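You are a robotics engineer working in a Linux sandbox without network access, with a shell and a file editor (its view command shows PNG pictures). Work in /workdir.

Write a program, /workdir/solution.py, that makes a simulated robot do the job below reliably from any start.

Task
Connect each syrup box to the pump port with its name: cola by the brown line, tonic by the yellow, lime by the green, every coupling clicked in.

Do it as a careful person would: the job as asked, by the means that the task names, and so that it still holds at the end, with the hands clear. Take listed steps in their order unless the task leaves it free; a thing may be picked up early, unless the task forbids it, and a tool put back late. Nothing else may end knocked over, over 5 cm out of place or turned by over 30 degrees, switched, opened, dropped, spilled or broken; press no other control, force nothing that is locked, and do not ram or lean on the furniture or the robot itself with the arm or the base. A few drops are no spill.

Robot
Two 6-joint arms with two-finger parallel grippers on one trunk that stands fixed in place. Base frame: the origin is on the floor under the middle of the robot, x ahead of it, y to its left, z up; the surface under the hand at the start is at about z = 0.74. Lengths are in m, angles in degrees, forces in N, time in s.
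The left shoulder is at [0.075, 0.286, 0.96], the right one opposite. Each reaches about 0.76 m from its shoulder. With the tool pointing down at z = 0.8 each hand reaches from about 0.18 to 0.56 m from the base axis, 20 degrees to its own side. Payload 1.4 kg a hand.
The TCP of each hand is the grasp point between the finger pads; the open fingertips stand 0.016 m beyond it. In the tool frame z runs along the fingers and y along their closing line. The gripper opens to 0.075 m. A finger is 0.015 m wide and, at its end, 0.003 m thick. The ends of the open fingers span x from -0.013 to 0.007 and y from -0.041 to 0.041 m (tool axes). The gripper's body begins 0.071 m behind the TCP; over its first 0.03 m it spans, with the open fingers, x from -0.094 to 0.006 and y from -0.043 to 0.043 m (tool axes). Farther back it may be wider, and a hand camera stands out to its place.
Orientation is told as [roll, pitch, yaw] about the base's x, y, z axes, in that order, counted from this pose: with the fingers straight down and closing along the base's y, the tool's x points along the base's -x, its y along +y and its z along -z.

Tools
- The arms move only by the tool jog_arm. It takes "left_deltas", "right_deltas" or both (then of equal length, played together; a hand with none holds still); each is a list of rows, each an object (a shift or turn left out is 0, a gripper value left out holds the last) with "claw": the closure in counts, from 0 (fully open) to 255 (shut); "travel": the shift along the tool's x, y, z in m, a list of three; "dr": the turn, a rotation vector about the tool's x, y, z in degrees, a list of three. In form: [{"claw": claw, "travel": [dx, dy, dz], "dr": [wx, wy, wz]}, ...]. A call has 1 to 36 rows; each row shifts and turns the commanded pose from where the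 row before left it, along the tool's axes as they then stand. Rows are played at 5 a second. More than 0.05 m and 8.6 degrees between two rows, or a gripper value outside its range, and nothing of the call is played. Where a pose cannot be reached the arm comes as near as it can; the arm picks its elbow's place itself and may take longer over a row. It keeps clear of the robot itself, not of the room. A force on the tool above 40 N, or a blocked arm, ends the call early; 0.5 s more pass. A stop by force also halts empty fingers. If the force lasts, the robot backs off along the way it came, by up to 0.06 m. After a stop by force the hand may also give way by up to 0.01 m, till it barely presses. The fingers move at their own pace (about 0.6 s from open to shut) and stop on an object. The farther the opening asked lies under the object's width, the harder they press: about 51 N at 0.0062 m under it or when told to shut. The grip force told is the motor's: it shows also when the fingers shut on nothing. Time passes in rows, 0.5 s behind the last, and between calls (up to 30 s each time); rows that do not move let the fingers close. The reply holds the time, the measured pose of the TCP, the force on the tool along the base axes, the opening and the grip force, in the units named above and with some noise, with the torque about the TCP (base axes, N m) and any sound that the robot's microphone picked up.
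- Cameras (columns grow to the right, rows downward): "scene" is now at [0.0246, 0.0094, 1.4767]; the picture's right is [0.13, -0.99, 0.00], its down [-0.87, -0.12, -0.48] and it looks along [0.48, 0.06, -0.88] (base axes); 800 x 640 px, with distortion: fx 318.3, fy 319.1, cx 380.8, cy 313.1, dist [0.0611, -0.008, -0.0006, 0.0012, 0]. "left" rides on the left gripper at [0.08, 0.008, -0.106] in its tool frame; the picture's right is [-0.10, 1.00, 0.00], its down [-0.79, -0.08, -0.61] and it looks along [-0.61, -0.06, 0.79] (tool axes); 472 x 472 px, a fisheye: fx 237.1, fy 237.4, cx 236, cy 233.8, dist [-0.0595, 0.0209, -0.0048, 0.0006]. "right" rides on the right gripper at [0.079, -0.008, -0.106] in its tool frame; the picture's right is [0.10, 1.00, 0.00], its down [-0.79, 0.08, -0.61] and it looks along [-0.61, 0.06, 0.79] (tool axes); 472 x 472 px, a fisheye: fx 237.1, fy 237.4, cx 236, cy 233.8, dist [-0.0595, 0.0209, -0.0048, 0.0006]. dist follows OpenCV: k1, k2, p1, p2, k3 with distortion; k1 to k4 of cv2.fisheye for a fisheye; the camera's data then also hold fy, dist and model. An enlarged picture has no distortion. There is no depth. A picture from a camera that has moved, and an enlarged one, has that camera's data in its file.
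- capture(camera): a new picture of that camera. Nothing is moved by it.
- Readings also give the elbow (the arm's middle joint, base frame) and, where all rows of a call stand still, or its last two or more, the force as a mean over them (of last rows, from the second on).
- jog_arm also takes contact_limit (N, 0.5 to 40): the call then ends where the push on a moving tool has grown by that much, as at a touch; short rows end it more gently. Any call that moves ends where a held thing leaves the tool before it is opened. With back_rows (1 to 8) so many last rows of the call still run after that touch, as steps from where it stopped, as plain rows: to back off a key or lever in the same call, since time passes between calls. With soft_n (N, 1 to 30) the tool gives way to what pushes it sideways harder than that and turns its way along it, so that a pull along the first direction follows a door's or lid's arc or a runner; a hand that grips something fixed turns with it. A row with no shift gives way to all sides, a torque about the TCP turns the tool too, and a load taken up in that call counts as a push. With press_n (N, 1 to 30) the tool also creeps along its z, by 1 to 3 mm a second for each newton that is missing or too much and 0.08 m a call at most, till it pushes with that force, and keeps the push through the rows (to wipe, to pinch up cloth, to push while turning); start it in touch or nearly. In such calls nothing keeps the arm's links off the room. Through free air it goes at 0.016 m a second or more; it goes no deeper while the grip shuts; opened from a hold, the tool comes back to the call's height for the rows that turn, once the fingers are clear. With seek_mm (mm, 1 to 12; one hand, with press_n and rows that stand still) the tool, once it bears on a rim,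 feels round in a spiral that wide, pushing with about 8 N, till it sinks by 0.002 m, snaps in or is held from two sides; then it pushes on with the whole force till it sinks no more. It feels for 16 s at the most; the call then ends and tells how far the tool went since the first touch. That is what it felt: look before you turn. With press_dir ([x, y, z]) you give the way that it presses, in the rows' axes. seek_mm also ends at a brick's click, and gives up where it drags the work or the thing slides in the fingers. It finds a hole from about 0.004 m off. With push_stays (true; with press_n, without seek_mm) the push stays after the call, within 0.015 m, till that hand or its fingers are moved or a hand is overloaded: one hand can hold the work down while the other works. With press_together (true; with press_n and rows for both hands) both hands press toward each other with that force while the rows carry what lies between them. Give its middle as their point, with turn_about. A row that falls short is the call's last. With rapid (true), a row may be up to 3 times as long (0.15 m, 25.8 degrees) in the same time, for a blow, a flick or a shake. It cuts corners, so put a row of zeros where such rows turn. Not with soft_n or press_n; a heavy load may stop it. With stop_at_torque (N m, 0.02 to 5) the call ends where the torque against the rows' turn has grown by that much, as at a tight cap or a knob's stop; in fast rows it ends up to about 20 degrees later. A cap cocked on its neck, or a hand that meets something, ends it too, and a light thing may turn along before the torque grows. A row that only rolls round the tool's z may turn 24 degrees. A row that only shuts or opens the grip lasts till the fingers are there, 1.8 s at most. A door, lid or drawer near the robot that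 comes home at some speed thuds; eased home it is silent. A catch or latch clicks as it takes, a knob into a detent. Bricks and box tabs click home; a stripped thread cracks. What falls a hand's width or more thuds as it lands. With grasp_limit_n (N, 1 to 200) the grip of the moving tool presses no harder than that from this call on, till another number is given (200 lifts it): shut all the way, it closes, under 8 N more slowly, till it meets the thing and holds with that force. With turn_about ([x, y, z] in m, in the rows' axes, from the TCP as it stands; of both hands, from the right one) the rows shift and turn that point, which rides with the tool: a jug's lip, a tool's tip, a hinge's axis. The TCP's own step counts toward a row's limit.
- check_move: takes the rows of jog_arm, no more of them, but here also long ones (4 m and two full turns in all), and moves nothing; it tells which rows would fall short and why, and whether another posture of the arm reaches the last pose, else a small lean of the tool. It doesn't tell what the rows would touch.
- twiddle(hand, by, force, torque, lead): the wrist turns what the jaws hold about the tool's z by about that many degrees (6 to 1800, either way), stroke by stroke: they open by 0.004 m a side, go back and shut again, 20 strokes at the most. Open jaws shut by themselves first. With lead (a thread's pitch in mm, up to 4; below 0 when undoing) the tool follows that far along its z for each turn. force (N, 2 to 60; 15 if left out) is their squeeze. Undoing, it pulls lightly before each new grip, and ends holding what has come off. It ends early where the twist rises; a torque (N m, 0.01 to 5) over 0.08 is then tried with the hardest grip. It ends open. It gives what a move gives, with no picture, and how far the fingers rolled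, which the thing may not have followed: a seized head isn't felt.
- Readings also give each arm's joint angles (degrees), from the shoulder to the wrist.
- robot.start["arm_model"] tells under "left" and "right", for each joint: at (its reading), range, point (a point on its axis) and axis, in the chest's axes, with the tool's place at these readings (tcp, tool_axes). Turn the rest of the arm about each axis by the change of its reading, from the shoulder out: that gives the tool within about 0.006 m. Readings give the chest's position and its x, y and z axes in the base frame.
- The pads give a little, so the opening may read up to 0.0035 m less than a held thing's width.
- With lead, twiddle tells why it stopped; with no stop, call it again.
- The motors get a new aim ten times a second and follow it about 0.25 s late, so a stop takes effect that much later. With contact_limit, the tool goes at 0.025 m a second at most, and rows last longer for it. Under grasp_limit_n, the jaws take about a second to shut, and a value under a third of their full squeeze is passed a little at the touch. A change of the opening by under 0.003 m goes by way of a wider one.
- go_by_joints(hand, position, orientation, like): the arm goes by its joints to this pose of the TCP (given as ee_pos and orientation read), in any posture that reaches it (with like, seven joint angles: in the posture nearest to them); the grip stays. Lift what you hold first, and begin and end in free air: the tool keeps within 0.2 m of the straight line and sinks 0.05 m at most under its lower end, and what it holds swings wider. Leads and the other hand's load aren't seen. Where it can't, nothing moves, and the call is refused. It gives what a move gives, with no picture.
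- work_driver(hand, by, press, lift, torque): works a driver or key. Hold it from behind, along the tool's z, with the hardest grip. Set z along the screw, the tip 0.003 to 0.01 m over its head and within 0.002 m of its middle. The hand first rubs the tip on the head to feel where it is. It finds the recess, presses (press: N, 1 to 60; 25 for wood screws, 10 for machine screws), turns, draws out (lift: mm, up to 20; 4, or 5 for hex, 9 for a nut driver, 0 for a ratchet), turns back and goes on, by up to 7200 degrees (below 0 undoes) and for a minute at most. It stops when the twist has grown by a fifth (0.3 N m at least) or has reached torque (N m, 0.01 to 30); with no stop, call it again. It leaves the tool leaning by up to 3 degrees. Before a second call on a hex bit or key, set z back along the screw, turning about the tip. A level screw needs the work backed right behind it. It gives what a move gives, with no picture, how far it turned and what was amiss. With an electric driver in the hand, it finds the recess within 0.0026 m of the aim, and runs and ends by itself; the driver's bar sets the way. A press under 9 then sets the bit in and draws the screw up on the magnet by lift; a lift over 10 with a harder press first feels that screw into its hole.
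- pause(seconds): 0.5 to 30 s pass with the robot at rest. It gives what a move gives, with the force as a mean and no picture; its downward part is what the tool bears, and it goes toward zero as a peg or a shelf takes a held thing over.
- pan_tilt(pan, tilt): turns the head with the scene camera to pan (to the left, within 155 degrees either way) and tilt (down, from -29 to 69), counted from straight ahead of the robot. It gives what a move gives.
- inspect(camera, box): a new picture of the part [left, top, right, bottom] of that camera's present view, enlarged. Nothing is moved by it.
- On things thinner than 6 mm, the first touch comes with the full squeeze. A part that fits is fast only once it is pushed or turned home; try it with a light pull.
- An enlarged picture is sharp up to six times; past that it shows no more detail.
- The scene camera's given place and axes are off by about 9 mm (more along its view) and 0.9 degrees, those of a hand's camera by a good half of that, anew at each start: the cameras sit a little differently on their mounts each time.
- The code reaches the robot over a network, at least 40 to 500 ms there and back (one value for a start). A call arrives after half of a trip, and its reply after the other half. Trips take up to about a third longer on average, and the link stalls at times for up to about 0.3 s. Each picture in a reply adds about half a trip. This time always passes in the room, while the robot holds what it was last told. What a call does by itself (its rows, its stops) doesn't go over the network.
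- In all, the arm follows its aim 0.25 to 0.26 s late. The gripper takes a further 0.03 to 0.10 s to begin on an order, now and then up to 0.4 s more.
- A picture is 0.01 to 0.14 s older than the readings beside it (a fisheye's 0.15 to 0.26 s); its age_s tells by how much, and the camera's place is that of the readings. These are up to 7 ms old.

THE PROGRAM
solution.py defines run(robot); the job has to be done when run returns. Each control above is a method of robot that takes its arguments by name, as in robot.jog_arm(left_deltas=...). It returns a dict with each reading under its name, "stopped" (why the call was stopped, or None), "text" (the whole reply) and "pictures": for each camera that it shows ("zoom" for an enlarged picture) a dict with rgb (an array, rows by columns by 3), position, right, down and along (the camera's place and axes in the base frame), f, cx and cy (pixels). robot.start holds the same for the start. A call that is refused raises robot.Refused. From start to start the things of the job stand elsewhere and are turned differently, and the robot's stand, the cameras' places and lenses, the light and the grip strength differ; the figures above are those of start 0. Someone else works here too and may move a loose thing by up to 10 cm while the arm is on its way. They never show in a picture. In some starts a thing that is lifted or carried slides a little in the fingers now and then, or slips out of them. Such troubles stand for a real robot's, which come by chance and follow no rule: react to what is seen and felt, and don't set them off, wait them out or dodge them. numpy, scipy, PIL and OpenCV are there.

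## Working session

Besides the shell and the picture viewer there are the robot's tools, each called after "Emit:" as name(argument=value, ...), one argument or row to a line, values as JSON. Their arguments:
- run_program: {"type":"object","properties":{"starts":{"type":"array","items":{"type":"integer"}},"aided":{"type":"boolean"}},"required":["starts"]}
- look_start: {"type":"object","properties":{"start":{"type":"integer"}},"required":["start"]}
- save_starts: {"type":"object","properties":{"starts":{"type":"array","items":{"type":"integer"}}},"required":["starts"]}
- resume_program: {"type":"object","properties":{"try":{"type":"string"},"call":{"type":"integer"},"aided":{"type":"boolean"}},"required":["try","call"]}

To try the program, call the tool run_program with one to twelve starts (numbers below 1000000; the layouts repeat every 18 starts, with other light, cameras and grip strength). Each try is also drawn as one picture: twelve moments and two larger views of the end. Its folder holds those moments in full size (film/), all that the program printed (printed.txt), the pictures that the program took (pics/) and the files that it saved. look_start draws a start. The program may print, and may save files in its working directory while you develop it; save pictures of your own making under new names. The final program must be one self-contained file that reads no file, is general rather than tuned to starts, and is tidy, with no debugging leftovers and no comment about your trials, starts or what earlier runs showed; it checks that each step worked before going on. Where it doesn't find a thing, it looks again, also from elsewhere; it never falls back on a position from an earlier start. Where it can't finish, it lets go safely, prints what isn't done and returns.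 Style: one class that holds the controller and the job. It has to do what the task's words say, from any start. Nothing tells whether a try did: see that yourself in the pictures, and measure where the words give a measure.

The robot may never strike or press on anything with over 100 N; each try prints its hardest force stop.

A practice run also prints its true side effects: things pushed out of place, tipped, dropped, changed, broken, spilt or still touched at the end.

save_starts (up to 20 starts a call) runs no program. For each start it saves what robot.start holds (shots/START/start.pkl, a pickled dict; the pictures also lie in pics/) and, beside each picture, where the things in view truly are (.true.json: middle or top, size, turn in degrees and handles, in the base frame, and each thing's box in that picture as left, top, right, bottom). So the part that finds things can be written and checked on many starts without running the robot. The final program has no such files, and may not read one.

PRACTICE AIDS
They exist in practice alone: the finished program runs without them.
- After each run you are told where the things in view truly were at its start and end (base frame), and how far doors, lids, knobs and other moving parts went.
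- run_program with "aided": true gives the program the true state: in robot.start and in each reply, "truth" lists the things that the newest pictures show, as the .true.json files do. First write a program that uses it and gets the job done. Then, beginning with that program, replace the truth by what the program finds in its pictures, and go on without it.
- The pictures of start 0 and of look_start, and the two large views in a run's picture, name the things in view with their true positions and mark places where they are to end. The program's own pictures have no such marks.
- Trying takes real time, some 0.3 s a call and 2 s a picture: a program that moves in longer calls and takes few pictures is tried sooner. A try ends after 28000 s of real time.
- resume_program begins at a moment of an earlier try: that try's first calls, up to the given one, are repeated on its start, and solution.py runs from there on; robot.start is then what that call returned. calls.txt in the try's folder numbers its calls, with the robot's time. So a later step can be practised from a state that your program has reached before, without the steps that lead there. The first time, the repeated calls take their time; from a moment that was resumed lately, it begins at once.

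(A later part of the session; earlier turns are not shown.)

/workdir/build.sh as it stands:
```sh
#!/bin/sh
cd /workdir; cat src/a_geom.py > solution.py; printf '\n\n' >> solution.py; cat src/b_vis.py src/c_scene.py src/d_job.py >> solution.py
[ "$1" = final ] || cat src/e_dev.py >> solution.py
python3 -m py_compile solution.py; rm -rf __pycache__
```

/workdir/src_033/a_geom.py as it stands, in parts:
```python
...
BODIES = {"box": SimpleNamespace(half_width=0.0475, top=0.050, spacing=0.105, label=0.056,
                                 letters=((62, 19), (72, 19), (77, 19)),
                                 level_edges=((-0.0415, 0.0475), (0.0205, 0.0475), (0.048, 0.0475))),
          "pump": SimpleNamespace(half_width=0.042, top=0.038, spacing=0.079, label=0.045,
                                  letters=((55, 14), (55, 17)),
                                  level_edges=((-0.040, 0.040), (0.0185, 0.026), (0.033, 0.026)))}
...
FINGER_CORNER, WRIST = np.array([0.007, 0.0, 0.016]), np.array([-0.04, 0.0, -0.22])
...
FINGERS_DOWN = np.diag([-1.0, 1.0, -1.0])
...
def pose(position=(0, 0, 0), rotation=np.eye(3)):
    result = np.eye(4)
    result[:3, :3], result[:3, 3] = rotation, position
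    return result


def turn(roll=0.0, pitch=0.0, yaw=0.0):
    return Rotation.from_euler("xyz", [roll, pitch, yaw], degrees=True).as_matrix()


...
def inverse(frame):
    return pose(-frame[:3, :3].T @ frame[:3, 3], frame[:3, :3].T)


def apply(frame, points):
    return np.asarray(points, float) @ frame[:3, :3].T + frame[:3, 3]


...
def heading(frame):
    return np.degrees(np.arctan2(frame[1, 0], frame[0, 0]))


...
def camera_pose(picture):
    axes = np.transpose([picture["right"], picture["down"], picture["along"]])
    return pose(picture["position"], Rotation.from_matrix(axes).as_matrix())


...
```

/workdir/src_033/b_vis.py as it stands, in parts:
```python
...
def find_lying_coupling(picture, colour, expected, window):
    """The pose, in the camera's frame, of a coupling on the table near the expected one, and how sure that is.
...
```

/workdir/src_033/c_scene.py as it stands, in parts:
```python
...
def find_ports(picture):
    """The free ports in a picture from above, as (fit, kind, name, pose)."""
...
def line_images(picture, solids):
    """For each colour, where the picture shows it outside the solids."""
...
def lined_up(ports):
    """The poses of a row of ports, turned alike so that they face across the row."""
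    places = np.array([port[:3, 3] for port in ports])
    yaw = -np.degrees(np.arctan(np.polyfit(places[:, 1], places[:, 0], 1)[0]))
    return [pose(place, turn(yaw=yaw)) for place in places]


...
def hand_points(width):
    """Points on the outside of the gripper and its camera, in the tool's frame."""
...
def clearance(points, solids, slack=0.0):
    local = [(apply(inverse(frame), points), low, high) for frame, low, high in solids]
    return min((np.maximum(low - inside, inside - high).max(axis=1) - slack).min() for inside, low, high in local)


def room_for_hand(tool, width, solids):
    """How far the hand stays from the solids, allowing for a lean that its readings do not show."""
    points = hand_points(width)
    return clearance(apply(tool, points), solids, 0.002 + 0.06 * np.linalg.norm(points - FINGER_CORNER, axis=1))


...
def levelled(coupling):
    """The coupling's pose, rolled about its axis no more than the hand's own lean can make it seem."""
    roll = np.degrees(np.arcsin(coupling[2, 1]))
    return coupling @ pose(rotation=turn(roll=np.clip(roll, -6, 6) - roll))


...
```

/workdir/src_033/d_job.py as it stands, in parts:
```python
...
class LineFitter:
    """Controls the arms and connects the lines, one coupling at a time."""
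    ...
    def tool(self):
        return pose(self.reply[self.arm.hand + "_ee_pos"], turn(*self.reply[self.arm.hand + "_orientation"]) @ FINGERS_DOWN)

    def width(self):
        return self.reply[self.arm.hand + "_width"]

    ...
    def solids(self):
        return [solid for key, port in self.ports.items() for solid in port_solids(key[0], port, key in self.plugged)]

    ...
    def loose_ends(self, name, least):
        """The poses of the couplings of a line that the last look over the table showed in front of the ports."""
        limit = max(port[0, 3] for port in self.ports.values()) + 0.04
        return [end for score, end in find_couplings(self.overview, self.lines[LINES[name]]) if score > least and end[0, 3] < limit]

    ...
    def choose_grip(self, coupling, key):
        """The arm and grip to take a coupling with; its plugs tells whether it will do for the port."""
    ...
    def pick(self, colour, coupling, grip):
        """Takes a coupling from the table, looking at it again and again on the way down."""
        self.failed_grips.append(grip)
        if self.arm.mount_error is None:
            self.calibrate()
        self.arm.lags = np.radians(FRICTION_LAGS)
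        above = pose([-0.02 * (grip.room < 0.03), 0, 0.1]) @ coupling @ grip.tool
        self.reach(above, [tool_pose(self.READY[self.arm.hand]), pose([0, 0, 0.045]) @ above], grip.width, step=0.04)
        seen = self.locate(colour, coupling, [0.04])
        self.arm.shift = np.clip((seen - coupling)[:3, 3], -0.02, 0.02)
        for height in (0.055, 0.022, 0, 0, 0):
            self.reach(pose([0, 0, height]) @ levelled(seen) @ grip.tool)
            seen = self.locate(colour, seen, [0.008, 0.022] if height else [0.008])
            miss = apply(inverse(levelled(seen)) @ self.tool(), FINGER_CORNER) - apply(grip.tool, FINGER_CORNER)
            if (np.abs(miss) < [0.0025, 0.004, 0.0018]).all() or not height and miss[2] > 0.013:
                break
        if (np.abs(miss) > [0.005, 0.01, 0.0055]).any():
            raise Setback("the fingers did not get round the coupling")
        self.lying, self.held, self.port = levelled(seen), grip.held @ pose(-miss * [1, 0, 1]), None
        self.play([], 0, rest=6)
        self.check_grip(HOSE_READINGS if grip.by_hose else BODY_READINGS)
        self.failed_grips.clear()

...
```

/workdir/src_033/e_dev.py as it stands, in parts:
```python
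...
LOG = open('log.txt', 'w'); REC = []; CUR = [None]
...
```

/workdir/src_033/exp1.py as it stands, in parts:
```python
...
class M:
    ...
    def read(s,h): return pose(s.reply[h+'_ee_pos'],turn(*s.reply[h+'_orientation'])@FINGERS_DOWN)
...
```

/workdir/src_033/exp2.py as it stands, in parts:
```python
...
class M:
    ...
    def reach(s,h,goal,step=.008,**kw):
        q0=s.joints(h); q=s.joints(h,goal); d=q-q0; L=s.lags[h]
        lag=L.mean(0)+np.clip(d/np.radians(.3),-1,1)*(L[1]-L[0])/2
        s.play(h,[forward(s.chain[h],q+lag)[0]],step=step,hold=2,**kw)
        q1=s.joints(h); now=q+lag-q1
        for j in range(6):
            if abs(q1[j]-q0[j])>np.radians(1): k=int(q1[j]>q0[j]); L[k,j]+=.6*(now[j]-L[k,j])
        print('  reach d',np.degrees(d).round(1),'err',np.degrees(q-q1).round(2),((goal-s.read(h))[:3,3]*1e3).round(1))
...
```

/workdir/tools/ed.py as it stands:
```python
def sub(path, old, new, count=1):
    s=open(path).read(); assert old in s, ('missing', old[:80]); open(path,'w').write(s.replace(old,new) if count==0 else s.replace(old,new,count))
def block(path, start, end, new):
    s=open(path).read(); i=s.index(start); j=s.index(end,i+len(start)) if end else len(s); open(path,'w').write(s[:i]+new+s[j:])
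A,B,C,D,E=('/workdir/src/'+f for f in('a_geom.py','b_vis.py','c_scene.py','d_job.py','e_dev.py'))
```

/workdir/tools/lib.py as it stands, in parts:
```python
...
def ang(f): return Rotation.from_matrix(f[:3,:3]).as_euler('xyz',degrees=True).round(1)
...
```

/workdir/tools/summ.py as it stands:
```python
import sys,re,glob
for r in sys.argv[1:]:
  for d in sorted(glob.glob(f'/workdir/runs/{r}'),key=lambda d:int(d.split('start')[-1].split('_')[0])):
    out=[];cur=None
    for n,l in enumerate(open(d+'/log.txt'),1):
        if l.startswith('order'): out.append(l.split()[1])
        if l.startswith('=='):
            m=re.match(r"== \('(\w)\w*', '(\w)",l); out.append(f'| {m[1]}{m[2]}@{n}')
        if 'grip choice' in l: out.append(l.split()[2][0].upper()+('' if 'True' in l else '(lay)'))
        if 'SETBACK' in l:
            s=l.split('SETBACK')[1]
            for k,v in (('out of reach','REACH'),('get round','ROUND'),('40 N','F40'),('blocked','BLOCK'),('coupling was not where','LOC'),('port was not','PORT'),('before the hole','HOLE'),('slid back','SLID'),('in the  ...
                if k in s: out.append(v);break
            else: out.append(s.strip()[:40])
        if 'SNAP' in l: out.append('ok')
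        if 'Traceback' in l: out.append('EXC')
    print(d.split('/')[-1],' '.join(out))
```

```bash
cd /workdir && cat > tools/touch.py <<'E'
exec(open('/workdir/tools/lib.py').read())
import json
st=pickle.load(open('/workdir/shots/0/start.pkl','rb'))
def load(run,n):
    d=f'/workdir/runs/{run}/pics/{n:03d}_zoom'; p=json.load(open(d+'.json')); p['rgb']=cv2.imread(d+'.png')[:,:,::-1].copy(); return p
class R: start=st; Refused=Exception
m=LineFitter(R); mount=m.arms['left'].mount
m.passable=lambda a,t:True
def scene(run,n):
    m.ports={}; m.plugged=set()
    found=[p for k in (6,7) for p in find_ports(load(run,k if run!='033_start251' else k-1))]
    found2=[p for k in (n-2,n-1) for p in find_ports(load(run,k))]
    for f in (found,found2):
        seen={(k,nm):p for fit,k,nm,p in sorted(f,key=lambda p:p[0]) if fit>.7}
        for kind in BODIES:
            row=[k for k in seen if k[0]==kind]
            if len(row)==3: m.ports.update(zip(row,lined_up([seen[k] for k in row])))
    m.plugged={('pump','COLA'),('pump','LIME')}
    m.overview=load(run,n); m.lines=line_images(m.overview,m.solids())
    return m.loose_ends('LIME',.6)[0]
def case(run,n,hands):
    c=scene(run,n); arm,g=m.choose_grip(c,('box','LIME')); m.failed_grips.append(g)
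    print(run,n,'coupling',c[:2,3],round(heading(c)),'cola port',m.ports['box','COLA'][:2,3],round(heading(m.ports['box','COLA']),1),'grip',ang(g.tool@pose(rotation=FINGERS_DOWN)),g.width.round(3),apply(g.tool,FINGER_CORNER),'room',round(g.room*1e3,1))
    for k in hands:
        p=load(run,k); cam=camera_pose(p); tool=cam@inverse(mount)
        seen,sc,fd=find_lying_coupling(p,'green',inverse(cam)@c,.04); cs=cam@seen
        true=c@inverse(pose(cs[:3,3],turn(yaw=heading(cs))))@tool
        true2=c@inverse(cs)@tool
        P=hand_points(g.width); out=[]
        for t in (pose(c[:3,3]-cs[:3,3])@tool,true2):
            d=np.array([clearance(apply(t,q[None]),m.solids()) for q in P]); i=d.argmin()
            out.append(((d[i]*1e3).round(1),(P[i]*1e3).round(),apply(t,P[i]).round(3), 'body %.0f cam %.0f'%(d[-44:-8].min()*1e3,d[-8:].min()*1e3)))
        print('   ',k,'seen',cs[:3,3],ang(cs),round(float(fd),2),'h',round(apply(inverse(cs)@tool,FINGER_CORNER)[2]*1e3),*out[0],'| cam z',apply(true2,P[-8:])[:,2].min().round(3))
if __name__=='__main__':
    for run,cases in {'033_start251':[(100,[108]),(115,[123])],'033_start240':[(152,[160,162,165]),(171,[177])],'033_start246':[(95,[105]),(112,[120,123]),(128,[136])],'033_start248':[(93,[104,107]),(114,[122,124]),(131,[139,141]),(148,[156,158,160])]}.items():
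        m.failed_grips=[]
        for n,h in cases: case(run,n,h)
E
python3 tools/touch.py
```

```text
033_start251 100 coupling [0.4515 0.308 ] 60 cola port [0.4738 0.308 ] 0.8 grip [-17.2 -28.9   8.5] 0.026 [-0.009  -0.0009 -0.0035] room 3.5
    108 seen [0.4738 0.3113 0.7428] [-0.2 -1.1 59. ] 0.85 h 45 4.9 [  7. -15.  16.] [0.469 0.291 0.799] body 48 cam 71 | cam z 0.826
033_start251 115 coupling [0.4515 0.308 ] 60 cola port [0.4743 0.3083] 0.6 grip [-17.2 -28.9  16.5] 0.029 [-0.0088 -0.0021 -0.0031] room 3.9
    123 seen [0.4733 0.3136 0.743 ] [-0.3 -1.6 58.9] 0.82 h 45 3.7 [  7. -17.  16.] [0.471 0.292 0.799] body 43 cam 59 | cam z 0.825
033_start240 152 coupling [0.474 0.311] 60 cola port [0.4983 0.3208] 0.3 grip [-17.2 -28.9   8.5] 0.026 [-0.009  -0.0009 -0.0035] room 4.8
    160 seen [0.4688 0.3007 0.7577] [-2.6 -2.8 58.4] 0.89 h 49 7.8 [  7. -13.  16.] [0.493 0.301 0.803] body 50 cam 69 | cam z 0.836
    162 seen [0.4671 0.2994 0.7585] [-2.5 -2.3 58.1] 0.86 h 13 5.2 [ -4. -15.  16.] [0.493 0.308 0.773] body 40 cam 76 | cam z 0.799
    165 seen [0.4644 0.2992 0.7564] [-2.7 -1.7 57.9] 0.84 h 6 3.4 [ -4. -15.  16.] [0.495 0.306 0.766] body 38 cam 74 | cam z 0.79
033_start240 171 coupling [0.474 0.311] 60 cola port [0.4983 0.3208] 0.3 grip [-17.2 -28.9  24.5] 0.032 [-0.0085 -0.0032 -0.0027] room 4.6
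    177 seen [0.4678 0.2987 0.7561] [-2.1 -2.  57.7] 0.85 h 49 8.6 [  7. -16.  16.] [0.498 0.3   0.804] body 51 cam 51 | cam z 0.837
033_start246 95 coupling [0.4485 0.344 ] 60 cola port [0.4785 0.3339] -0.3 grip [ -9.2 -29.7   4.6] 0.026 [-0.009  -0.0006 -0.004 ] room 3.6
    105 seen [0.4603 0.3155 0.7546] [-1.1 -3.3 60.1] 0.87 h 35 -2.1 [  2. -15.  16.] [0.481 0.339 0.791] body 35 cam 57 | cam z 0.818
033_start246 112 coupling [0.4485 0.344 ] 60 cola port [0.4794 0.3339] -0.5 grip [ -8.3 -14.9   2.1] 0.026 [-0.0112 -0.0006 -0.004 ] room 3.9
    120 seen [0.4628 0.3168 0.7571] [-1.7  2.4 59.5] 0.51 h 6 5.1 [-30. -19.  -8.] [0.475 0.352 0.793] body 24 cam 66 | cam z 0.815
    123 seen [0.4596 0.3151 0.7549] [-2.6 -3.4 59.8] 0.8 h 0 2.6 [-23. -18.  -2.] [0.477 0.349 0.779] body 19 cam 63 | cam z 0.822
033_start246 128 coupling [0.4485 0.3425] 60 cola port [0.4794 0.3339] -0.5 grip [ -9.2 -29.7 -11.4] 0.032 [-0.0088  0.0019 -0.004 ] room 3.3
    136 seen [0.4601 0.3135 0.7548] [-0.9 -3.1 59.9] 0.87 h 33 -2.5 [ -4. -19.  16.] [0.483 0.336 0.792] body 41 cam 84 | cam z 0.817
033_start248 93 coupling [0.4995 0.2735] 60 cola port [0.5269 0.2627] 0.8 grip [ -9.2 -29.7   4.6] 0.026 [-0.009  -0.0006 -0.004 ] room 3.0
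    104 seen [0.516  0.2653 0.7554] [-4.6 -2.  54.9] 0.91 h 44 4.0 [  7. -15.  16.] [0.523 0.251 0.799] body 48 cam 75 | cam z 0.831
    107 seen [0.5137 0.2656 0.7472] [-4.1 -1.7 55.1] 0.93 h 44 3.8 [  7. -15.  16.] [0.524 0.251 0.799] body 48 cam 75 | cam z 0.829Traceback (most recent call last):
  File "/workdir/tools/touch.py", line 37, in <module>
    for n,h in cases: case(run,n,h)
                      ~~~~^^^^^^^^^
  File "/workdir/tools/touch.py", line 22, in case
    c=scene(run,n); arm,g=m.choose_grip(c,('box','LIME')); m.failed_grips.append(g)
  File "/workdir/tools/touch.py", line 12, in scene
    found2=[p for k in (n-2,n-1) for p in find_ports(load(run,k))]
                                                     ~~~~^^^^^^^
  File "/workdir/tools/touch.py", line 5, in load
    d=f'/workdir/runs/{run}/pics/{n:03d}_zoom'; p=json.load(open(d+'.json')); p['rgb']=cv2.imread(d+'.png')[:,:,::-1].copy(); return p
                                                            ~~~~^^^^^^^^^^^
FileNotFoundError: [Errno 2] No such file or directory: '/workdir/runs/033_start248/pics/113_zoom.json'
```

```bash
cd /workdir && python3 - <<'E'
__name__='x'
exec(open('tools/touch.py').read())
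for run,ns in {'033_start251':[100,115],'033_start240':[152,171],'033_start246':[95,112,128],'033_start248':[93,131]}.items():
    m.failed_grips=[]
    for n in ns:
        c=scene(run,n); arm,g=m.choose_grip(c,('box','LIME')); m.failed_grips.append(g)
        print(run,n,'room',round(g.room*1e3,1),g.plugs,' | '.join(f'{s}: '+' '.join('%.0f'%(1e3*room_for_hand(pose([-s*h,0,h])@c@g.tool,g.width,m.solids())) for h in (.008,.015,.022,.035,.045,.055,.1)) for s in (0,.25,.4)))
E
```

```text
033_start251 100 room 3.5 True 0: 4 4 5 6 7 9 28 | 0.25: 5 8 10 14 17 20 51 | 0.4: 7 10 13 19 23 28 52
033_start251 115 room 3.9 True 0: 4 4 4 5 5 7 27 | 0.25: 6 8 10 13 16 19 51 | 0.4: 7 10 13 18 23 27 52
033_start240 152 room 4.8 True 0: 6 6 7 8 9 11 30 | 0.25: 8 10 12 16 19 22 51 | 0.4: 9 12 15 21 25 30 52
033_start240 171 room 4.6 True 0: 4 4 4 4 4 8 26 | 0.25: 6 8 10 13 16 18 51 | 0.4: 7 10 13 18 22 26 53
033_start246 95 room 3.6 True 0: 6 8 9 11 12 14 34 | 0.25: 8 10 13 18 22 26 49 | 0.4: 10 12 16 22 27 33 54
033_start246 112 room 3.9 True 0: 4 4 5 8 11 14 32 | 0.25: 4 6 9 15 18 24 49 | 0.4: 5 8 11 19 25 29 55
033_start246 128 room 3.3 True 0: 4 7 9 11 13 15 34 | 0.25: 6 10 12 17 22 26 49 | 0.4: 8 10 15 22 27 33 55
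033_start248 93 room 3.0 True 0: 3 5 7 8 10 11 32 | 0.25: 5 9 11 15 19 23 49 | 0.4: 7 9 14 21 25 30 53
033_start248 131 room 2.7 True 0: 3 4 5 6 7 8 29 | 0.25: 5 8 10 14 17 21 49 | 0.4: 7 10 13 19 24 28 50
```

```bash
cd /workdir && python3 - <<'E'
exec(open('tools/ed.py').read())
sub(D, '''        for height in (0.055, 0.022, 0, 0, 0):
            self.reach(pose([0, 0, height]) @ levelled(seen) @ grip.tool)
''', '''        # Close by a port the hand comes down aslant, from the robot's side, so that no finger lands on the port.
        slant = np.interp(grip.room, (0.005, 0.02), (0.4, 0))
        for height in (0.055, 0.022, 0, 0, 0):
            self.reach(pose([-slant * height, 0, height]) @ levelled(seen) @ grip.tool)
''')
E
./build.sh
```

```text
(no output)
```

Emit:
run_program(
  starts=[240,246,248,251,207],
)

```text
start 240: the program ran to its end; ended at 291 s after 227 calls; force stops 0; side effects: none; picture: runs/034_start240/film.png
truly, at the start (base frame, m): green line middle [0.428, 0.033, 0.744]; green coupling middle [0.434, 0.299, 0.749], turned 176.0 degrees; green coupling middle [0.421, -0.233, 0.749], turned 176.0 degrees; brown line middle [0.378, 0.033, 0.744]; brown coupling middle [0.375, 0.299, 0.749], turned 178.0 degrees; brown coupling middle [0.382, -0.233, 0.749], turned 178.0 degrees; yellow line middle [0.288, 0.031, 0.744]; yellow coupling middle [0.292, 0.296, 0.749], turned 176.0 degrees; yellow coupling middle [0.284, -0.236, 0.749], turned 176.0 degrees; syrup pump unit middle [0.562, -0.125, 0.794], turned -90.0 degrees; lime syrup box middle [0.571, 0.1, 0.786], turned -90.0 degrees; tonic syrup box middle [0.571, 0.205, 0.786], turned -90.0 degrees; small purple bottle middle [0.35, -0.565, 0.802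], turned 5.0 degrees; small green bottle middle [0.265, -0.565, 0.802], turned -14.0 degrees; bitters leaflet middle [0.685, -0.392, 0.873], turned 0.0 degrees; cola syrup box middle [0.571, 0.31, 0.786], turned -90.0 degrees
truly, at the end (base frame, m): green line middle [0.36, 0.015, 0.762]; green coupling middle [0.477, 0.1, 0.782], turned -99.0 degrees; green coupling middle [0.477, -0.126, 0.782], turned -124.0 degrees; brown line middle [0.377, 0.115, 0.76]; brown coupling middle [0.477, 0.31, 0.782], turned -50.0 degrees; brown coupling middle [0.477, -0.047, 0.782], turned -127.0 degrees; yellow line middle [0.384, -0.001, 0.763]; yellow coupling middle [0.477, 0.204, 0.782], turned -69.0 degrees; yellow coupling middle [0.476, -0.205, 0.782], turned -138.0 degrees; small green bottle middle [0.265, -0.565, 0.802], turned -14.0 degrees; teal takeaway box left front ear middle [0.307, 0.473, 0.741], turned to 0.0 degrees (shut 90.0, open 0.0); small purple bottle middle [0.35, -0.565, 0.802], turned 5.0 degrees; teal takeaway box left side middle [0.307, 0.578, 0.741], turned to 0.0 degrees (shut 90.0, open 0.0); teal takeaway box wall top middle [0.405, 0.451, 0.741], turned to 0.0 degrees (shut 90.0, open 0.0); teal takeaway box inner wall middle [0.405, 0.429, 0.741], turned to 0.0 degrees (shut 90.0, open 0.0); teal takeaway box front wall middle [0.405, 0.474, 0.741], turned to -0.0 degrees (shut 90.0, open 0.0)
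truly, parts that move: teal takeaway box left front ear turns from 90 (shut) to 0 (open) degrees: 0 at the start, 0 to 0 on the way, 0 at the end; teal takeaway box left side turns from 90 (shut) to 0 (open) degrees: 0 at the start, 0 to 0 on the way, 0 at the end; teal takeaway box wall top turns from 90 (shut) to 0 (open) degrees: 0 at the start, 0 to 0 on the way, 0 at the end; teal takeaway box inner wall turns from 90 (shut) to 0 (open) degrees: 0 at the start, 0 to 0 on the way, 0 at the end; teal takeaway box front wall turns from 90 (shut) to 0 (open) degrees: -0 at the start, -0 to -0 on the way, -0 at the end; teal takeaway box right front ear turns from 90 (shut) to 0 (open) degrees: 0 at the start, 0 to 0 on the way, 0 at the end
All three lines are connected and every coupling has clicked in.
attempts 6 plugged 6 t 290.9

start 246: the program ran to its end; ended at 285 s after 224 calls; force stops 0; side effects: none; picture: runs/034_start246/film.png
truly, at the start (base frame, m): green line middle [0.43, 0.049, 0.744]; green coupling middle [0.436, 0.315, 0.749], turned 176.0 degrees; green coupling middle [0.424, -0.217, 0.749], turned 176.0 degrees; brown line middle [0.385, 0.05, 0.744]; brown coupling middle [0.385, 0.316, 0.749], turned 178.0 degrees; brown coupling middle [0.385, -0.216, 0.749], turned 177.0 degrees; yellow line middle [0.323, 0.079, 0.744]; yellow coupling middle [0.332, 0.345, 0.749], turned 175.0 degrees; yellow coupling middle [0.314, -0.187, 0.749], turned 175.0 degrees; lime syrup box middle [0.571, 0.1, 0.786], turned -90.0 degrees; tonic syrup box middle [0.571, 0.205, 0.786], turned -90.0 degrees; syrup pump unit middle [0.554, -0.119, 0.794], turned -96.0 degrees; cola syrup box middle [0.571, 0.31, 0.786],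 turned -90.0 degrees; teal takeaway box inner wall middle [0.405, 0.429, 0.741], turned to 0.0 degrees (shut 90.0, open 0.0); teal takeaway box wall top middle [0.405, 0.451, 0.741], turned to 0.0 degrees (shut 90.0, open 0.0); teal takeaway box left front ear middle [0.307, 0.473, 0.741], turned to 0.0 degrees (shut 90.0, open 0.0)
truly, at the end (base frame, m): green line middle [0.357, 0.03, 0.762]; green coupling middle [0.477, 0.1, 0.782], turned -108.0 degrees; green coupling middle [0.469, -0.117, 0.782], turned -154.0 degrees; brown line middle [0.368, 0.128, 0.759]; brown coupling middle [0.477, 0.31, 0.782], turned -75.0 degrees; brown coupling middle [0.474, -0.037, 0.782], turned 163.0 degrees; yellow line middle [0.374, 0.006, 0.762]; yellow coupling middle [0.477, 0.204, 0.782], turned -60.0 degrees; yellow coupling middle [0.463, -0.196, 0.782], turned -147.0 degrees; small green bottle middle [0.265, -0.565, 0.802], turned -14.0 degrees; teal takeaway box left front ear middle [0.307, 0.473, 0.741], turned to 0.0 degrees (shut 90.0, open 0.0); small purple bottle middle [0.35, -0.565, 0.802], turned 5.0 degrees; teal takeaway box left side middle [0.307, 0.578, 0.741], turned to 0.0 degrees (shut 90.0, open 0.0); teal takeaway box wall top middle [0.405, 0.451, 0.741], turned to 0.0 degrees (shut 90.0, open 0.0); teal takeaway box front wall middle [0.405, 0.474, 0.741], turned to -0.0 degrees (shut 90.0, open 0.0); teal takeaway box inner wall middle [0.405, 0.429, 0.741], turned to 0.0 degrees (shut 90.0, open 0.0)
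truly, parts that move: teal takeaway box inner wall turns from 90 (shut) to 0 (open) degrees: 0 at the start, 0 to 0 on the way, 0 at the end; teal takeaway box wall top turns from 90 (shut) to 0 (open) degrees: 0 at the start, 0 to 0 on the way, 0 at the end; teal takeaway box left front ear turns from 90 (shut) to 0 (open) degrees: 0 at the start, 0 to 0 on the way, 0 at the end; teal takeaway box left side turns from 90 (shut) to 0 (open) degrees: 0 at the start, 0 to 0 on the way, 0 at the end; teal takeaway box front wall turns from 90 (shut) to 0 (open) degrees: -0 at the start, -0 to -0 on the way, -0 at the end; teal takeaway box left back ear turns from 90 (shut) to 0 (open) degrees: 0 at the start, 0 to 0 on the way, 0 at the end; teal takeaway box right front ear turns from 90 (shut) to 0 (open) degrees: 0 at the start, 0 to 0 on the way, 0 at the end
All three lines are connected and every coupling has clicked in.
attempts 6 plugged 6 t 284.6

start 248: the program ran to its end; ended at 291 s after 222 calls; force stops 0; side effects: none; picture: runs/034_start248/film.png
truly, at the start (base frame, m): green line middle [0.482, -0.01, 0.744]; green coupling middle [0.482, 0.256, 0.749], turned 178.0 degrees; green coupling middle [0.482, -0.276, 0.749], turned 177.0 degrees; brown line middle [0.435, 0.006, 0.744]; brown coupling middle [0.444, 0.272, 0.749], turned 175.0 degrees; brown coupling middle [0.426, -0.259, 0.749], turned 175.0 degrees; yellow line middle [0.349, -0.006, 0.744]; yellow coupling middle [0.377, 0.258, 0.749], turned 171.0 degrees; yellow coupling middle [0.321, -0.271, 0.749], turned 171.0 degrees; small green bottle middle [0.315, -0.615, 0.802], turned -14.0 degrees; small purple bottle middle [0.4, -0.615, 0.802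], turned 5.0 degrees; small blue bottle middle [0.315, -0.725, 0.802], turned -7.0 degrees; small orange bottle middle [0.4, -0.725, 0.802], turned 9.0 degrees; lime syrup box middle [0.621, 0.05, 0.786], turned -90.0 degrees; tonic syrup box middle [0.621, 0.155, 0.786], turned -90.0 degrees
truly, at the end (base frame, m): green line middle [0.406, -0.023, 0.761]; green coupling middle [0.526, 0.05, 0.782], turned -125.0 degrees; green coupling middle [0.527, -0.163, 0.782], turned -154.0 degrees; brown line middle [0.423, 0.068, 0.759]; brown coupling middle [0.527, 0.259, 0.782], turned -90.0 degrees; brown coupling middle [0.526, -0.083, 0.782], turned -133.0 degrees; yellow line middle [0.428, -0.044, 0.762]; yellow coupling middle [0.527, 0.154, 0.782], turned -66.0 degrees; yellow coupling middle [0.526, -0.241, 0.782], turned -112.0 degrees; teal takeaway box left front ear middle [0.357, 0.423, 0.741], turned to 0.0 degrees (shut 90.0, open 0.0); teal takeaway box left side middle [0.357, 0.528, 0.741], turned to 0.0 degrees (shut 90.0, open 0.0); small green bottle middle [0.315, -0.615, 0.802], turned -14.0 degrees; small purple bottle middle [0.4, -0.615, 0.802], turned 5.0 degrees; teal takeaway box front wall middle [0.455, 0.424, 0.741], turned to -0.0 degrees (shut 90.0, open 0.0); teal takeaway box wall top middle [0.455, 0.401, 0.741], turned to 0.0 degrees (shut 90.0, open 0.0); teal takeaway box inner wall middle [0.455, 0.379, 0.741], turned to 0.0 degrees (shut 90.0, open 0.0)
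truly, parts that move: teal takeaway box left front ear turns from 90 (shut) to 0 (open) degrees: 0 at the start, 0 to 0 on the way, 0 at the end; teal takeaway box left side turns from 90 (shut) to 0 (open) degrees: 0 at the start, 0 to 0 on the way, 0 at the end; teal takeaway box front wall turns from 90 (shut) to 0 (open) degrees: -0 at the start, -0 to -0 on the way, -0 at the end; teal takeaway box wall top turns from 90 (shut) to 0 (open) degrees: 0 at the start, 0 to 0 on the way, 0 at the end; teal takeaway box inner wall turns from 90 (shut) to 0 (open) degrees: 0 at the start, 0 to 0 on the way, 0 at the end; teal takeaway box left back ear turns from 90 (shut) to 0 (open) degrees: 0 at the start, 0 to 0 on the way, 0 at the end; teal takeaway box right front ear turns from 90 (shut) to 0 (open) degrees: 0 at the start, 0 to 0 on the way, 0 at the end
All three lines are connected and every coupling has clicked in.
attempts 6 plugged 6 t 290.0

start 251: the program ran to its end; ended at 286 s after 221 calls; force stops 0; side effects: none; picture: runs/034_start251/film.png
truly, at the start (base frame, m): green line middle [0.449, 0.088, 0.744]; green coupling middle [0.452, 0.354, 0.749], turned 177.0 degrees; green coupling middle [0.445, -0.178, 0.749], turned 176.0 degrees; brown line middle [0.342, 0.028, 0.744]; brown coupling middle [0.405, 0.286, 0.749], turned 168.0 degrees; brown coupling middle [0.282, -0.231, 0.749], turned 169.0 degrees; yellow line middle [0.301, 0.054, 0.746]; yellow coupling middle [0.312, 0.308, 0.749], turned 157.0 degrees; yellow coupling middle [0.399, -0.185, 0.749], turned -53.0 degrees; small green bottle middle [0.265, -0.565, 0.802], turned -14.0 degrees; small purple bottle middle [0.35, -0.565, 0.802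], turned 5.0 degrees; small blue bottle middle [0.265, -0.675, 0.802], turned -7.0 degrees; small orange bottle middle [0.35, -0.675, 0.802], turned 9.0 degrees; lime syrup box middle [0.571, 0.1, 0.786], turned -90.0 degrees; tonic syrup box middle [0.571, 0.205, 0.786], turned -90.0 degrees; cola syrup box middle [0.571, 0.31, 0.786], turned -90.0 degrees
truly, at the end (base frame, m): green line middle [0.358, 0.022, 0.761]; green coupling middle [0.477, 0.1, 0.782], turned -98.0 degrees; green coupling middle [0.477, -0.121, 0.782], turned -132.0 degrees; brown line middle [0.37, 0.12, 0.759]; brown coupling middle [0.477, 0.31, 0.782], turned -38.0 degrees; brown coupling middle [0.476, -0.042, 0.782], turned 145.0 degrees; yellow line middle [0.39, -0.001, 0.761]; yellow coupling middle [0.477, 0.204, 0.782], turned -50.0 degrees; yellow coupling middle [0.477, -0.201, 0.782], turned -119.0 degrees; small green bottle middle [0.265, -0.565, 0.802], turned -14.0 degrees; teal takeaway box left front ear middle [0.307, 0.473, 0.741], turned to 0.0 degrees (shut 90.0, open 0.0); small purple bottle middle [0.35, -0.565, 0.802], turned 5.0 degrees; teal takeaway box left side middle [0.307, 0.578, 0.741], turned to 0.0 degrees (shut 90.0, open 0.0); teal takeaway box wall top middle [0.405, 0.451, 0.741], turned to 0.0 degrees (shut 90.0, open 0.0); teal takeaway box front wall middle [0.405, 0.474, 0.741], turned to -0.0 degrees (shut 90.0, open 0.0); teal takeaway box inner wall middle [0.405, 0.429, 0.741], turned to 0.0 degrees (shut 90.0, open 0.0)
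truly, parts that move: teal takeaway box left front ear turns from 90 (shut) to 0 (open) degrees: 0 at the start, 0 to 0 on the way, 0 at the end; teal takeaway box left side turns from 90 (shut) to 0 (open) degrees: 0 at the start, 0 to 0 on the way, 0 at the end; teal takeaway box wall top turns from 90 (shut) to 0 (open) degrees: 0 at the start, 0 to 0 on the way, 0 at the end; teal takeaway box front wall turns from 90 (shut) to 0 (open) degrees: -0 at the start, -0 to -0 on the way, -0 at the end; teal takeaway box inner wall turns from 90 (shut) to 0 (open) degrees: 0 at the start, 0 to 0 on the way, 0 at the end; teal takeaway box left back ear turns from 90 (shut) to 0 (open) degrees: 0 at the start, 0 to 0 on the way, 0 at the end; teal takeaway box right front ear turns from 90 (shut) to 0 (open) degrees: 0 at the start, 0 to 0 on the way, 0 at the end
All three lines are connected and every coupling has clicked in.
attempts 6 plugged 6 t 285.2

start 207: the program ran to its end; ended at 371 s after 272 calls; force stops 0; side effects: none; picture: runs/034_start207/film.png
truly, at the start (base frame, m): green line middle [0.447, 0.146, 0.744]; green coupling middle [0.453, 0.412, 0.749], turned 176.0 degrees; green coupling middle [0.441, -0.12, 0.749], turned 176.0 degrees; brown line middle [0.387, 0.18, 0.744]; brown coupling middle [0.375, 0.446, 0.749], turned 180.0 degrees; brown coupling middle [0.4, -0.086, 0.749], turned 180.0 degrees; yellow line middle [0.339, 0.169, 0.744]; yellow coupling middle [0.336, 0.435, 0.749], turned 177.0 degrees; yellow coupling middle [0.341, -0.097, 0.749], turned 178.0 degrees; teal takeaway box left front ear middle [0.307, 0.573, 0.741], turned to 0.0 degrees (shut 90.0, open 0.0); teal takeaway box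 inner wall middle [0.405, 0.529, 0.741], turned to 0.0 degrees (shut 90.0, open 0.0); teal takeaway box wall top middle [0.405, 0.551, 0.741], turned to 0.0 degrees (shut 90.0, open 0.0); teal takeaway box front wall middle [0.405, 0.574, 0.741], turned to -0.0 degrees (shut 90.0, open 0.0); teal takeaway box left side middle [0.307, 0.678, 0.741], turned to 0.0 degrees (shut 90.0, open 0.0); teal takeaway box middle [0.405, 0.678, 0.741], turned 0.0 degrees; syrup pump unit middle [0.554, -0.003, 0.794], turned -92.0 degrees
truly, at the end (base frame, m): green line middle [0.346, 0.111, 0.761]; green coupling middle [0.477, 0.2, 0.782], turned -63.0 degrees; green coupling middle [0.477, -0.008, 0.782], turned -100.0 degrees; brown line middle [0.362, 0.237, 0.768]; brown coupling middle [0.477, 0.41, 0.782], turned 95.0 degrees; brown coupling middle [0.477, 0.072, 0.782], turned 157.0 degrees; yellow line middle [0.381, 0.106, 0.773]; yellow coupling middle [0.477, 0.304, 0.782], turned 3.0 degrees; yellow coupling middle [0.477, -0.087, 0.782], turned -175.0 degrees; small green bottle middle [0.265, -0.465, 0.802], turned -14.0 degrees; small purple bottle middle [0.35, -0.465, 0.802], turned 5.0 degrees; small blue bottle middle [0.265, -0.575, 0.802], turned -7.0 degrees; small orange bottle middle [0.35, -0.575, 0.802], turned 9.0 degrees; teal takeaway box left front ear middle [0.307, 0.573, 0.741], turned to -0.0 degrees (shut 90.0, open 0.0); teal takeaway box inner wall middle [0.405, 0.529, 0.741], turned to 0.0 degrees (shut 90.0, open 0.0); teal takeaway box wall top middle [0.405, 0.551, 0.741], turned to 0.0 degrees (shut 90.0, open 0.0)
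truly, parts that move: teal takeaway box left front ear turns from 90 (shut) to 0 (open) degrees: 0 at the start, 0 to 0 on the way, -0 at the end; teal takeaway box inner wall turns from 90 (shut) to 0 (open) degrees: 0 at the start, 0 to 0 on the way, 0 at the end; teal takeaway box wall top turns from 90 (shut) to 0 (open) degrees: 0 at the start, 0 to 0 on the way, 0 at the end; teal takeaway box front wall turns from 90 (shut) to 0 (open) degrees: -0 at the start, -0 to -0 on the way, -0 at the end; teal takeaway box left side turns from 90 (shut) to 0 (open) degrees: 0 at the start, 0 to 0 on the way, 0 at the end; teal takeaway box right front ear turns from 90 (shut) to 0 (open) degrees: 0 at the start, 0 to 0 on the way, -0 at the end
All three lines are connected and every coupling has clicked in.
attempts 7 plugged 6 t 369.6
```

```bash
cd /workdir && cp -r src src_034 && python3 tools/summ.py '034_*' && grep -h "grip choice" runs/034_*/log.txt | awk '{for(i=1;i<=NF;i++) if($i=="room" && $(i+1)<20) print}' ; grep -h '  !' runs/034_*/log.txt | sed 's/.*\[/[/' | cut -c1-110 | sed 's/[0-9.]\+/N/g' | sort | uniq -c | sort -rn | head
```

```text
034_start207 | pC@3 L ok | pL@49 R ok | bL@119 L(lay) | bL@139 L ok | bT@176 L ok | pT@217 R ok | bC@259 L ok
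034_start240 | pC@3 R ok | pL@45 R ok | bL@87 L ok | bT@130 L ok | pT@172 R ok | bC@217 L ok
034_start246 | pC@3 R ok | pL@45 R ok | bL@85 L ok | bT@136 L ok | pT@176 R ok | bC@213 L ok
034_start248 | pC@3 R ok | pL@41 R ok | bL@78 L ok | bT@123 L ok | pT@164 R ok | bC@206 L ok
034_start251 | pC@3 L ok | pL@41 R ok | bL@84 L ok | bT@126 L ok | pT@173 R ok | bC@210 L ok
  grip choice right rpy [  9.2 -29.7  11.4] w 0.040 at [-8.8 -1.9 -4. ] True room 4 clutter 0.03 margin 7 0.4s
  grip choice left rpy [  0. -30.   0.] w 0.026 at [-64.    0.   -6.5] False room 11 clutter 0.00 margin 56 0.4s
  grip choice right rpy [  0. -30.   0.] w 0.034 at [-9.  0. -4.] True room 15 clutter 0.04 margin 7 0.5s
  grip choice left rpy [ -9.2 -29.7   4.6] w 0.026 at [-9.  -0.6 -4. ] True room 3 clutter 0.00 margin 56 0.4s
  grip choice right rpy [  0. -30.  16.] w 0.040 at [-8.7 -2.5 -4. ] True room 3 clutter 0.04 margin 17 0.4s
  grip choice left rpy [ -9.2 -29.7   4.6] w 0.026 at [-9.  -0.6 -4. ] True room 7 clutter 0.00 margin 49 0.5s
  grip choice right rpy [  0. -30.  16.] w 0.032 at [-8.7 -2.5 -4. ] True room 7 clutter 0.01 margin 34 0.4s
  grip choice left rpy [-17.2 -28.9   8.5] w 0.026 at [-9.  -0.9 -3.5] True room 3 clutter 0.00 margin 58 0.4s
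  grip choice right rpy [  8.3 -14.9  -2.1] w 0.026 at [-11.2   0.6  -4. ] True room 8 clutter 0.04 margin 6 0.4s
  grip choice left rpy [ -9.2 -29.7   4.6] w 0.026 at [-9.  -0.6 -4. ] True room 3 clutter 0.00 margin 51 0.4s
  grip choice right rpy [  0. -30.   0.] w 0.034 at [-9.  0. -4.] True room 18 clutter 0.01 margin 15 0.6s
     19 ['heard: snap']
      9 ['heard: snap', 'stopped in row N (left hand): the arm was blocked; the commanded pose is now the measured one
      2 ['heard: snap', 'stopped in row N (right hand): the arm was blocked; the commanded pose is now the measured on
```

```bash
cd /workdir && ./build.sh final && tail -5 solution.py && grep -c "Dev\|pickle\|LOG" solution.py; cp solution.py solution_035.py.bak; md5sum solution.py
```

```text
            print(f"Not done: the {LINES[name]} line is not connected to the {name} {kind} port.")


def run(robot):
    LineFitter(robot).run()
0
e1e3f4794a3b1ff06fec46c7feb0a871  solution.py
```

Emit:
run_program(
  starts=[252,253,254,255,256,257,258,259,260,261,262,263],
)

```text
start 252: the program ran to its end; ended at 326 s after 210 calls; force stops 0; side effects: none; picture: runs/035_start252/film.png
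truly, at the start (base frame, m): green line middle [0.434, -0.007, 0.744]; green coupling middle [0.421, 0.259, 0.749], turned 180.0 degrees; green coupling middle [0.446, -0.272, 0.749], turned 180.0 degrees; brown line middle [0.39, 0.006, 0.744]; brown coupling middle [0.381, 0.272, 0.749], turned 179.0 degrees; brown coupling middle [0.399, -0.26, 0.749], turned 179.0 degrees; yellow line middle [0.307, 0.01, 0.744]; yellow coupling middle [0.301, 0.276, 0.749], turned 178.0 degrees; yellow coupling middle [0.313, -0.256, 0.749], turned 179.0 degrees; syrup pump unit middle [0.556, -0.141, 0.794], turned -89.0 degrees; lime syrup box middle [0.571, 0.05, 0.786], turned -90.0 degrees; tonic syrup box middle [0.571, 0.155, 0.786], turned -90.0 degrees; teal takeaway box inner wall middle [0.405, 0.379, 0.741], turned to 0.0 degrees (shut 90.0, open 0.0); cola syrup box middle [0.571, 0.26, 0.786], turned -90.0 degrees; teal takeaway box left front ear middle [0.307, 0.423, 0.741], turned to 0.0 degrees (shut 90.0, open 0.0); teal takeaway box wall top middle [0.405, 0.401, 0.741], turned to 0.0 degrees (shut 90.0, open 0.0)
truly, at the end (base frame, m): green line middle [0.358, -0.017, 0.762]; green coupling middle [0.477, 0.05, 0.782], turned -97.0 degrees; green coupling middle [0.477, -0.142, 0.782], turned -122.0 degrees; brown line middle [0.363, 0.086, 0.759]; brown coupling middle [0.477, 0.26, 0.782], turned -67.0 degrees; brown coupling middle [0.476, -0.062, 0.782], turned -158.0 degrees; yellow line middle [0.372, -0.032, 0.763]; yellow coupling middle [0.477, 0.154, 0.782], turned -76.0 degrees; yellow coupling middle [0.476, -0.221, 0.782], turned -113.0 degrees; teal takeaway box left front ear middle [0.307, 0.423, 0.741], turned to 0.0 degrees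 (shut 90.0, open 0.0); teal takeaway box left side middle [0.307, 0.528, 0.741], turned to 0.0 degrees (shut 90.0, open 0.0); small green bottle middle [0.265, -0.615, 0.802], turned -14.0 degrees; teal takeaway box front wall middle [0.405, 0.424, 0.741], turned to -0.0 degrees (shut 90.0, open 0.0); small purple bottle middle [0.35, -0.615, 0.802], turned 5.0 degrees; teal takeaway box wall top middle [0.405, 0.401, 0.741], turned to 0.0 degrees (shut 90.0, open 0.0); teal takeaway box middle [0.405, 0.528, 0.741], turned 0.0 degrees
truly, parts that move: teal takeaway box inner wall turns from 90 (shut) to 0 (open) degrees: 0 at the start, 0 to 0 on the way, 0 at the end; teal takeaway box left front ear turns from 90 (shut) to 0 (open) degrees: 0 at the start, 0 to 0 on the way, 0 at the end; teal takeaway box wall top turns from 90 (shut) to 0 (open) degrees: 0 at the start, 0 to 0 on the way, 0 at the end; teal takeaway box left side turns from 90 (shut) to 0 (open) degrees: 0 at the start, 0 to 0 on the way, 0 at the end; teal takeaway box front wall turns from 90 (shut) to 0 (open) degrees: -0 at the start, -0 to -0 on the way, -0 at the end; teal takeaway box left back ear turns from 90 (shut) to 0 (open) degrees: 0 at the start, 0 to 0 on the way, 0 at the end; teal takeaway box right front ear turns from 90 (shut) to 0 (open) degrees: 0 at the start, 0 to 0 on the way, 0 at the end
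All three lines are connected and every coupling has clicked in.

start 253: the program ran to its end; ended at 348 s after 236 calls; force stops 0; side effects: none; picture: runs/035_start253/film.png
truly, at the start (base frame, m): green line middle [0.486, 0.083, 0.744]; green coupling middle [0.503, 0.348, 0.749], turned 174.0 degrees; green coupling middle [0.47, -0.183, 0.749], turned 173.0 degrees; brown line middle [0.428, 0.11, 0.744]; brown coupling middle [0.424, 0.376, 0.749], turned 178.0 degrees; brown coupling middle [0.432, -0.156, 0.749], turned 178.0 degrees; yellow line middle [0.357, 0.085, 0.744]; yellow coupling middle [0.341, 0.35, 0.749], turned -180.0 degrees; yellow coupling middle [0.372, -0.181, 0.749], turned -179.0 degrees; small green bottle middle [0.315, -0.515, 0.802], turned -14.0 degrees; small purple bottle middle [0.4, -0.515, 0.802], turned 5.0 degrees; small blue bottle middle [0.315, -0.625, 0.802], turned -7.0 degrees; small orange bottle middle [0.4, -0.625, 0.802], turned 9.0 degrees; lime syrup box middle [0.621, 0.15, 0.786], turned -90.0 degrees; tonic syrup box middle [0.621, 0.255, 0.786], turned -90.0 degrees; syrup pump unit middle [0.607, -0.07, 0.794], turned -96.0 degrees
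truly, at the end (base frame, m): green line middle [0.405, 0.085, 0.762]; green coupling middle [0.527, 0.15, 0.782], turned -77.0 degrees; green coupling middle [0.514, -0.059, 0.782], turned -116.0 degrees; brown line middle [0.413, 0.182, 0.759]; brown coupling middle [0.527, 0.36, 0.782], turned -19.0 degrees; brown coupling middle [0.523, 0.021, 0.782], turned 112.0 degrees; yellow line middle [0.417, 0.064, 0.763]; yellow coupling middle [0.527, 0.254, 0.782], turned -17.0 degrees; yellow coupling middle [0.505, -0.138, 0.782], turned -151.0 degrees; small green bottle middle [0.315, -0.515, 0.802], turned -14.0 degrees; small purple bottle middle [0.4, -0.515, 0.802], turned 5.0 degrees; teal takeaway box left front ear middle [0.357, 0.523, 0.741], turned to 0.0 degrees (shut 90.0, open 0.0); small blue bottle middle [0.315, -0.625, 0.802], turned -7.0 degrees; teal takeaway box inner wall middle [0.455, 0.479, 0.741], turned to 0.0 degrees (shut 90.0, open 0.0); teal takeaway box left side middle [0.357, 0.628, 0.741], turned to 0.0 degrees (shut 90.0, open 0.0); teal takeaway box wall top middle [0.455, 0.501, 0.741], turned to 0.0 degrees (shut 90.0, open 0.0)
truly, parts that move: teal takeaway box left front ear turns from 90 (shut) to 0 (open) degrees: 0 at the start, 0 to 0 on the way, 0 at the end; teal takeaway box inner wall turns from 90 (shut) to 0 (open) degrees: 0 at the start, 0 to 0 on the way, 0 at the end; teal takeaway box left side turns from 90 (shut) to 0 (open) degrees: 0 at the start, 0 to 0 on the way, 0 at the end; teal takeaway box wall top turns from 90 (shut) to 0 (open) degrees: 0 at the start, 0 to 0 on the way, 0 at the end; teal takeaway box front wall turns from 90 (shut) to 0 (open) degrees: -0 at the start, -0 to -0 on the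 way, -0 at the end; teal takeaway box right front ear turns from 90 (shut) to 0 (open) degrees: 0 at the start, 0 to 0 on the way, 0 at the end
All three lines are connected and every coupling has clicked in.

start 254: the program ran to its end; ended at 313 s after 218 calls; force stops 0; side effects: none; picture: runs/035_start254/film.png
truly, at the start (base frame, m): green line middle [0.429, -0.016, 0.744]; green coupling middle [0.437, 0.25, 0.749], turned 176.0 degrees; green coupling middle [0.422, -0.281, 0.749], turned 175.0 degrees; brown line middle [0.383, -0.014, 0.744]; brown coupling middle [0.386, 0.252, 0.749], turned 177.0 degrees; brown coupling middle [0.38, -0.28, 0.749], turned 176.0 degrees; yellow line middle [0.308, -0.064, 0.744]; yellow coupling middle [0.306, 0.202, 0.749], turned 177.0 degrees; yellow coupling middle [0.31, -0.33, 0.749], turned 178.0 degrees; syrup pump unit middle [0.556, -0.21, 0.794], turned -88.0 degrees; lime syrup box middle [0.571, 0.0, 0.786], turned -90.0 degrees; tonic syrup box middle [0.571, 0.105, 0.786], turned -90.0 degrees; cola syrup box middle [0.571, 0.21, 0.786], turned -90.0 degrees; teal takeaway box inner wall middle [0.405, 0.329, 0.741], turned to 0.0 degrees (shut 90.0, open 0.0); teal takeaway box left front ear middle [0.307, 0.373, 0.741], turned to 0.0 degrees (shut 90.0, open 0.0); teal takeaway box wall top middle [0.405, 0.351, 0.741], turned to 0.0 degrees (shut 90.0, open 0.0)
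truly, at the end (base frame, m): green line middle [0.359, -0.071, 0.761]; green coupling middle [0.477, 0.0, 0.782], turned -88.0 degrees; green coupling middle [0.477, -0.208, 0.781], turned -151.0 degrees; brown line middle [0.369, 0.026, 0.759]; brown coupling middle [0.477, 0.21, 0.782], turned -56.0 degrees; brown coupling middle [0.476, -0.128, 0.782], turned -165.0 degrees; yellow line middle [0.377, -0.091, 0.762]; yellow coupling middle [0.477, 0.104, 0.782], turned -56.0 degrees; yellow coupling middle [0.476, -0.287, 0.782], turned -177.0 degrees; teal takeaway box left side middle [0.307, 0.478, 0.741], turned to 0.0 degrees (shut 90.0, open 0.0); teal takeaway box left front ear middle [0.307, 0.373, 0.741], turned to 0.0 degrees (shut 90.0, open 0.0); teal takeaway box left back ear middle [0.307, 0.581, 0.741], turned to 0.0 degrees (shut 90.0, open 0.0); teal takeaway box middle [0.405, 0.478, 0.741], turned 0.0 degrees; teal takeaway box front wall middle [0.405, 0.374, 0.741], turned to -0.0 degrees (shut 90.0, open 0.0); teal takeaway box wall top middle [0.405, 0.351, 0.741], turned to 0.0 degrees (shut 90.0, open 0.0); teal takeaway box back wall middle [0.405, 0.582, 0.741], turned to -0.0 degrees (shut 90.0, open 0.0)
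truly, parts that move: teal takeaway box inner wall turns from 90 (shut) to 0 (open) degrees: 0 at the start, 0 to 0 on the way, 0 at the end; teal takeaway box left front ear turns from 90 (shut) to 0 (open) degrees: 0 at the start, 0 to 0 on the way, 0 at the end; teal takeaway box wall top turns from 90 (shut) to 0 (open) degrees: 0 at the start, 0 to 0 on the way, 0 at the end; teal takeaway box left side turns from 90 (shut) to 0 (open) degrees: 0 at the start, 0 to 0 on the way, 0 at the end; teal takeaway box left back ear turns from 90 (shut) to 0 (open) degrees: 0 at the start, 0 to 0 on the way, 0 at the end; teal takeaway box front wall turns from 90 (shut) to 0 (open) degrees: -0 at the start, -0 to -0 on the way, -0 at the end; teal takeaway box back wall turns from 90 (shut) to 0 (open) degrees: -0 at the start, -0 to -0 on the way, -0 at the end; teal takeaway box right front ear turns from 90 (shut) to 0 (open) degrees: 0 at the start, 0 to 0 on the way, 0 at the end
All three lines are connected and every coupling has clicked in.

start 255: the program ran to its end; ended at 307 s after 229 calls; force stops 0; side effects: none; picture: runs/035_start255/film.png
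truly, at the start (base frame, m): green line middle [0.476, 0.013, 0.744]; green coupling middle [0.473, 0.279, 0.749], turned 178.0 degrees; green coupling middle [0.478, -0.253, 0.749], turned 177.0 degrees; brown line middle [0.366, -0.009, 0.744]; brown coupling middle [0.32, 0.252, 0.749], turned -177.0 degrees; brown coupling middle [0.429, -0.267, 0.749], turned -174.0 degrees; yellow line middle [0.407, 0.041, 0.746]; yellow coupling middle [0.423, 0.305, 0.749], turned 179.0 degrees; yellow coupling middle [0.353, -0.219, 0.749], turned -106.0 degrees; syrup pump unit middle [0.594, -0.17, 0.794], turned -87.0 degrees; lime syrup box middle [0.621, 0.05, 0.786], turned -90.0 degrees; small green bottle middle [0.315, -0.615, 0.802], turned -14.0 degrees; teal takeaway box left front ear middle [0.357, 0.423, 0.741], turned to 0.0 degrees (shut 90.0, open 0.0); tonic syrup box middle [0.621, 0.155, 0.786], turned -90.0 degrees; teal takeaway box inner wall middle [0.455, 0.379, 0.741], turned to 0.0 degrees (shut 90.0, open 0.0); small purple bottle middle [0.4, -0.615, 0.802], turned 5.0 degrees
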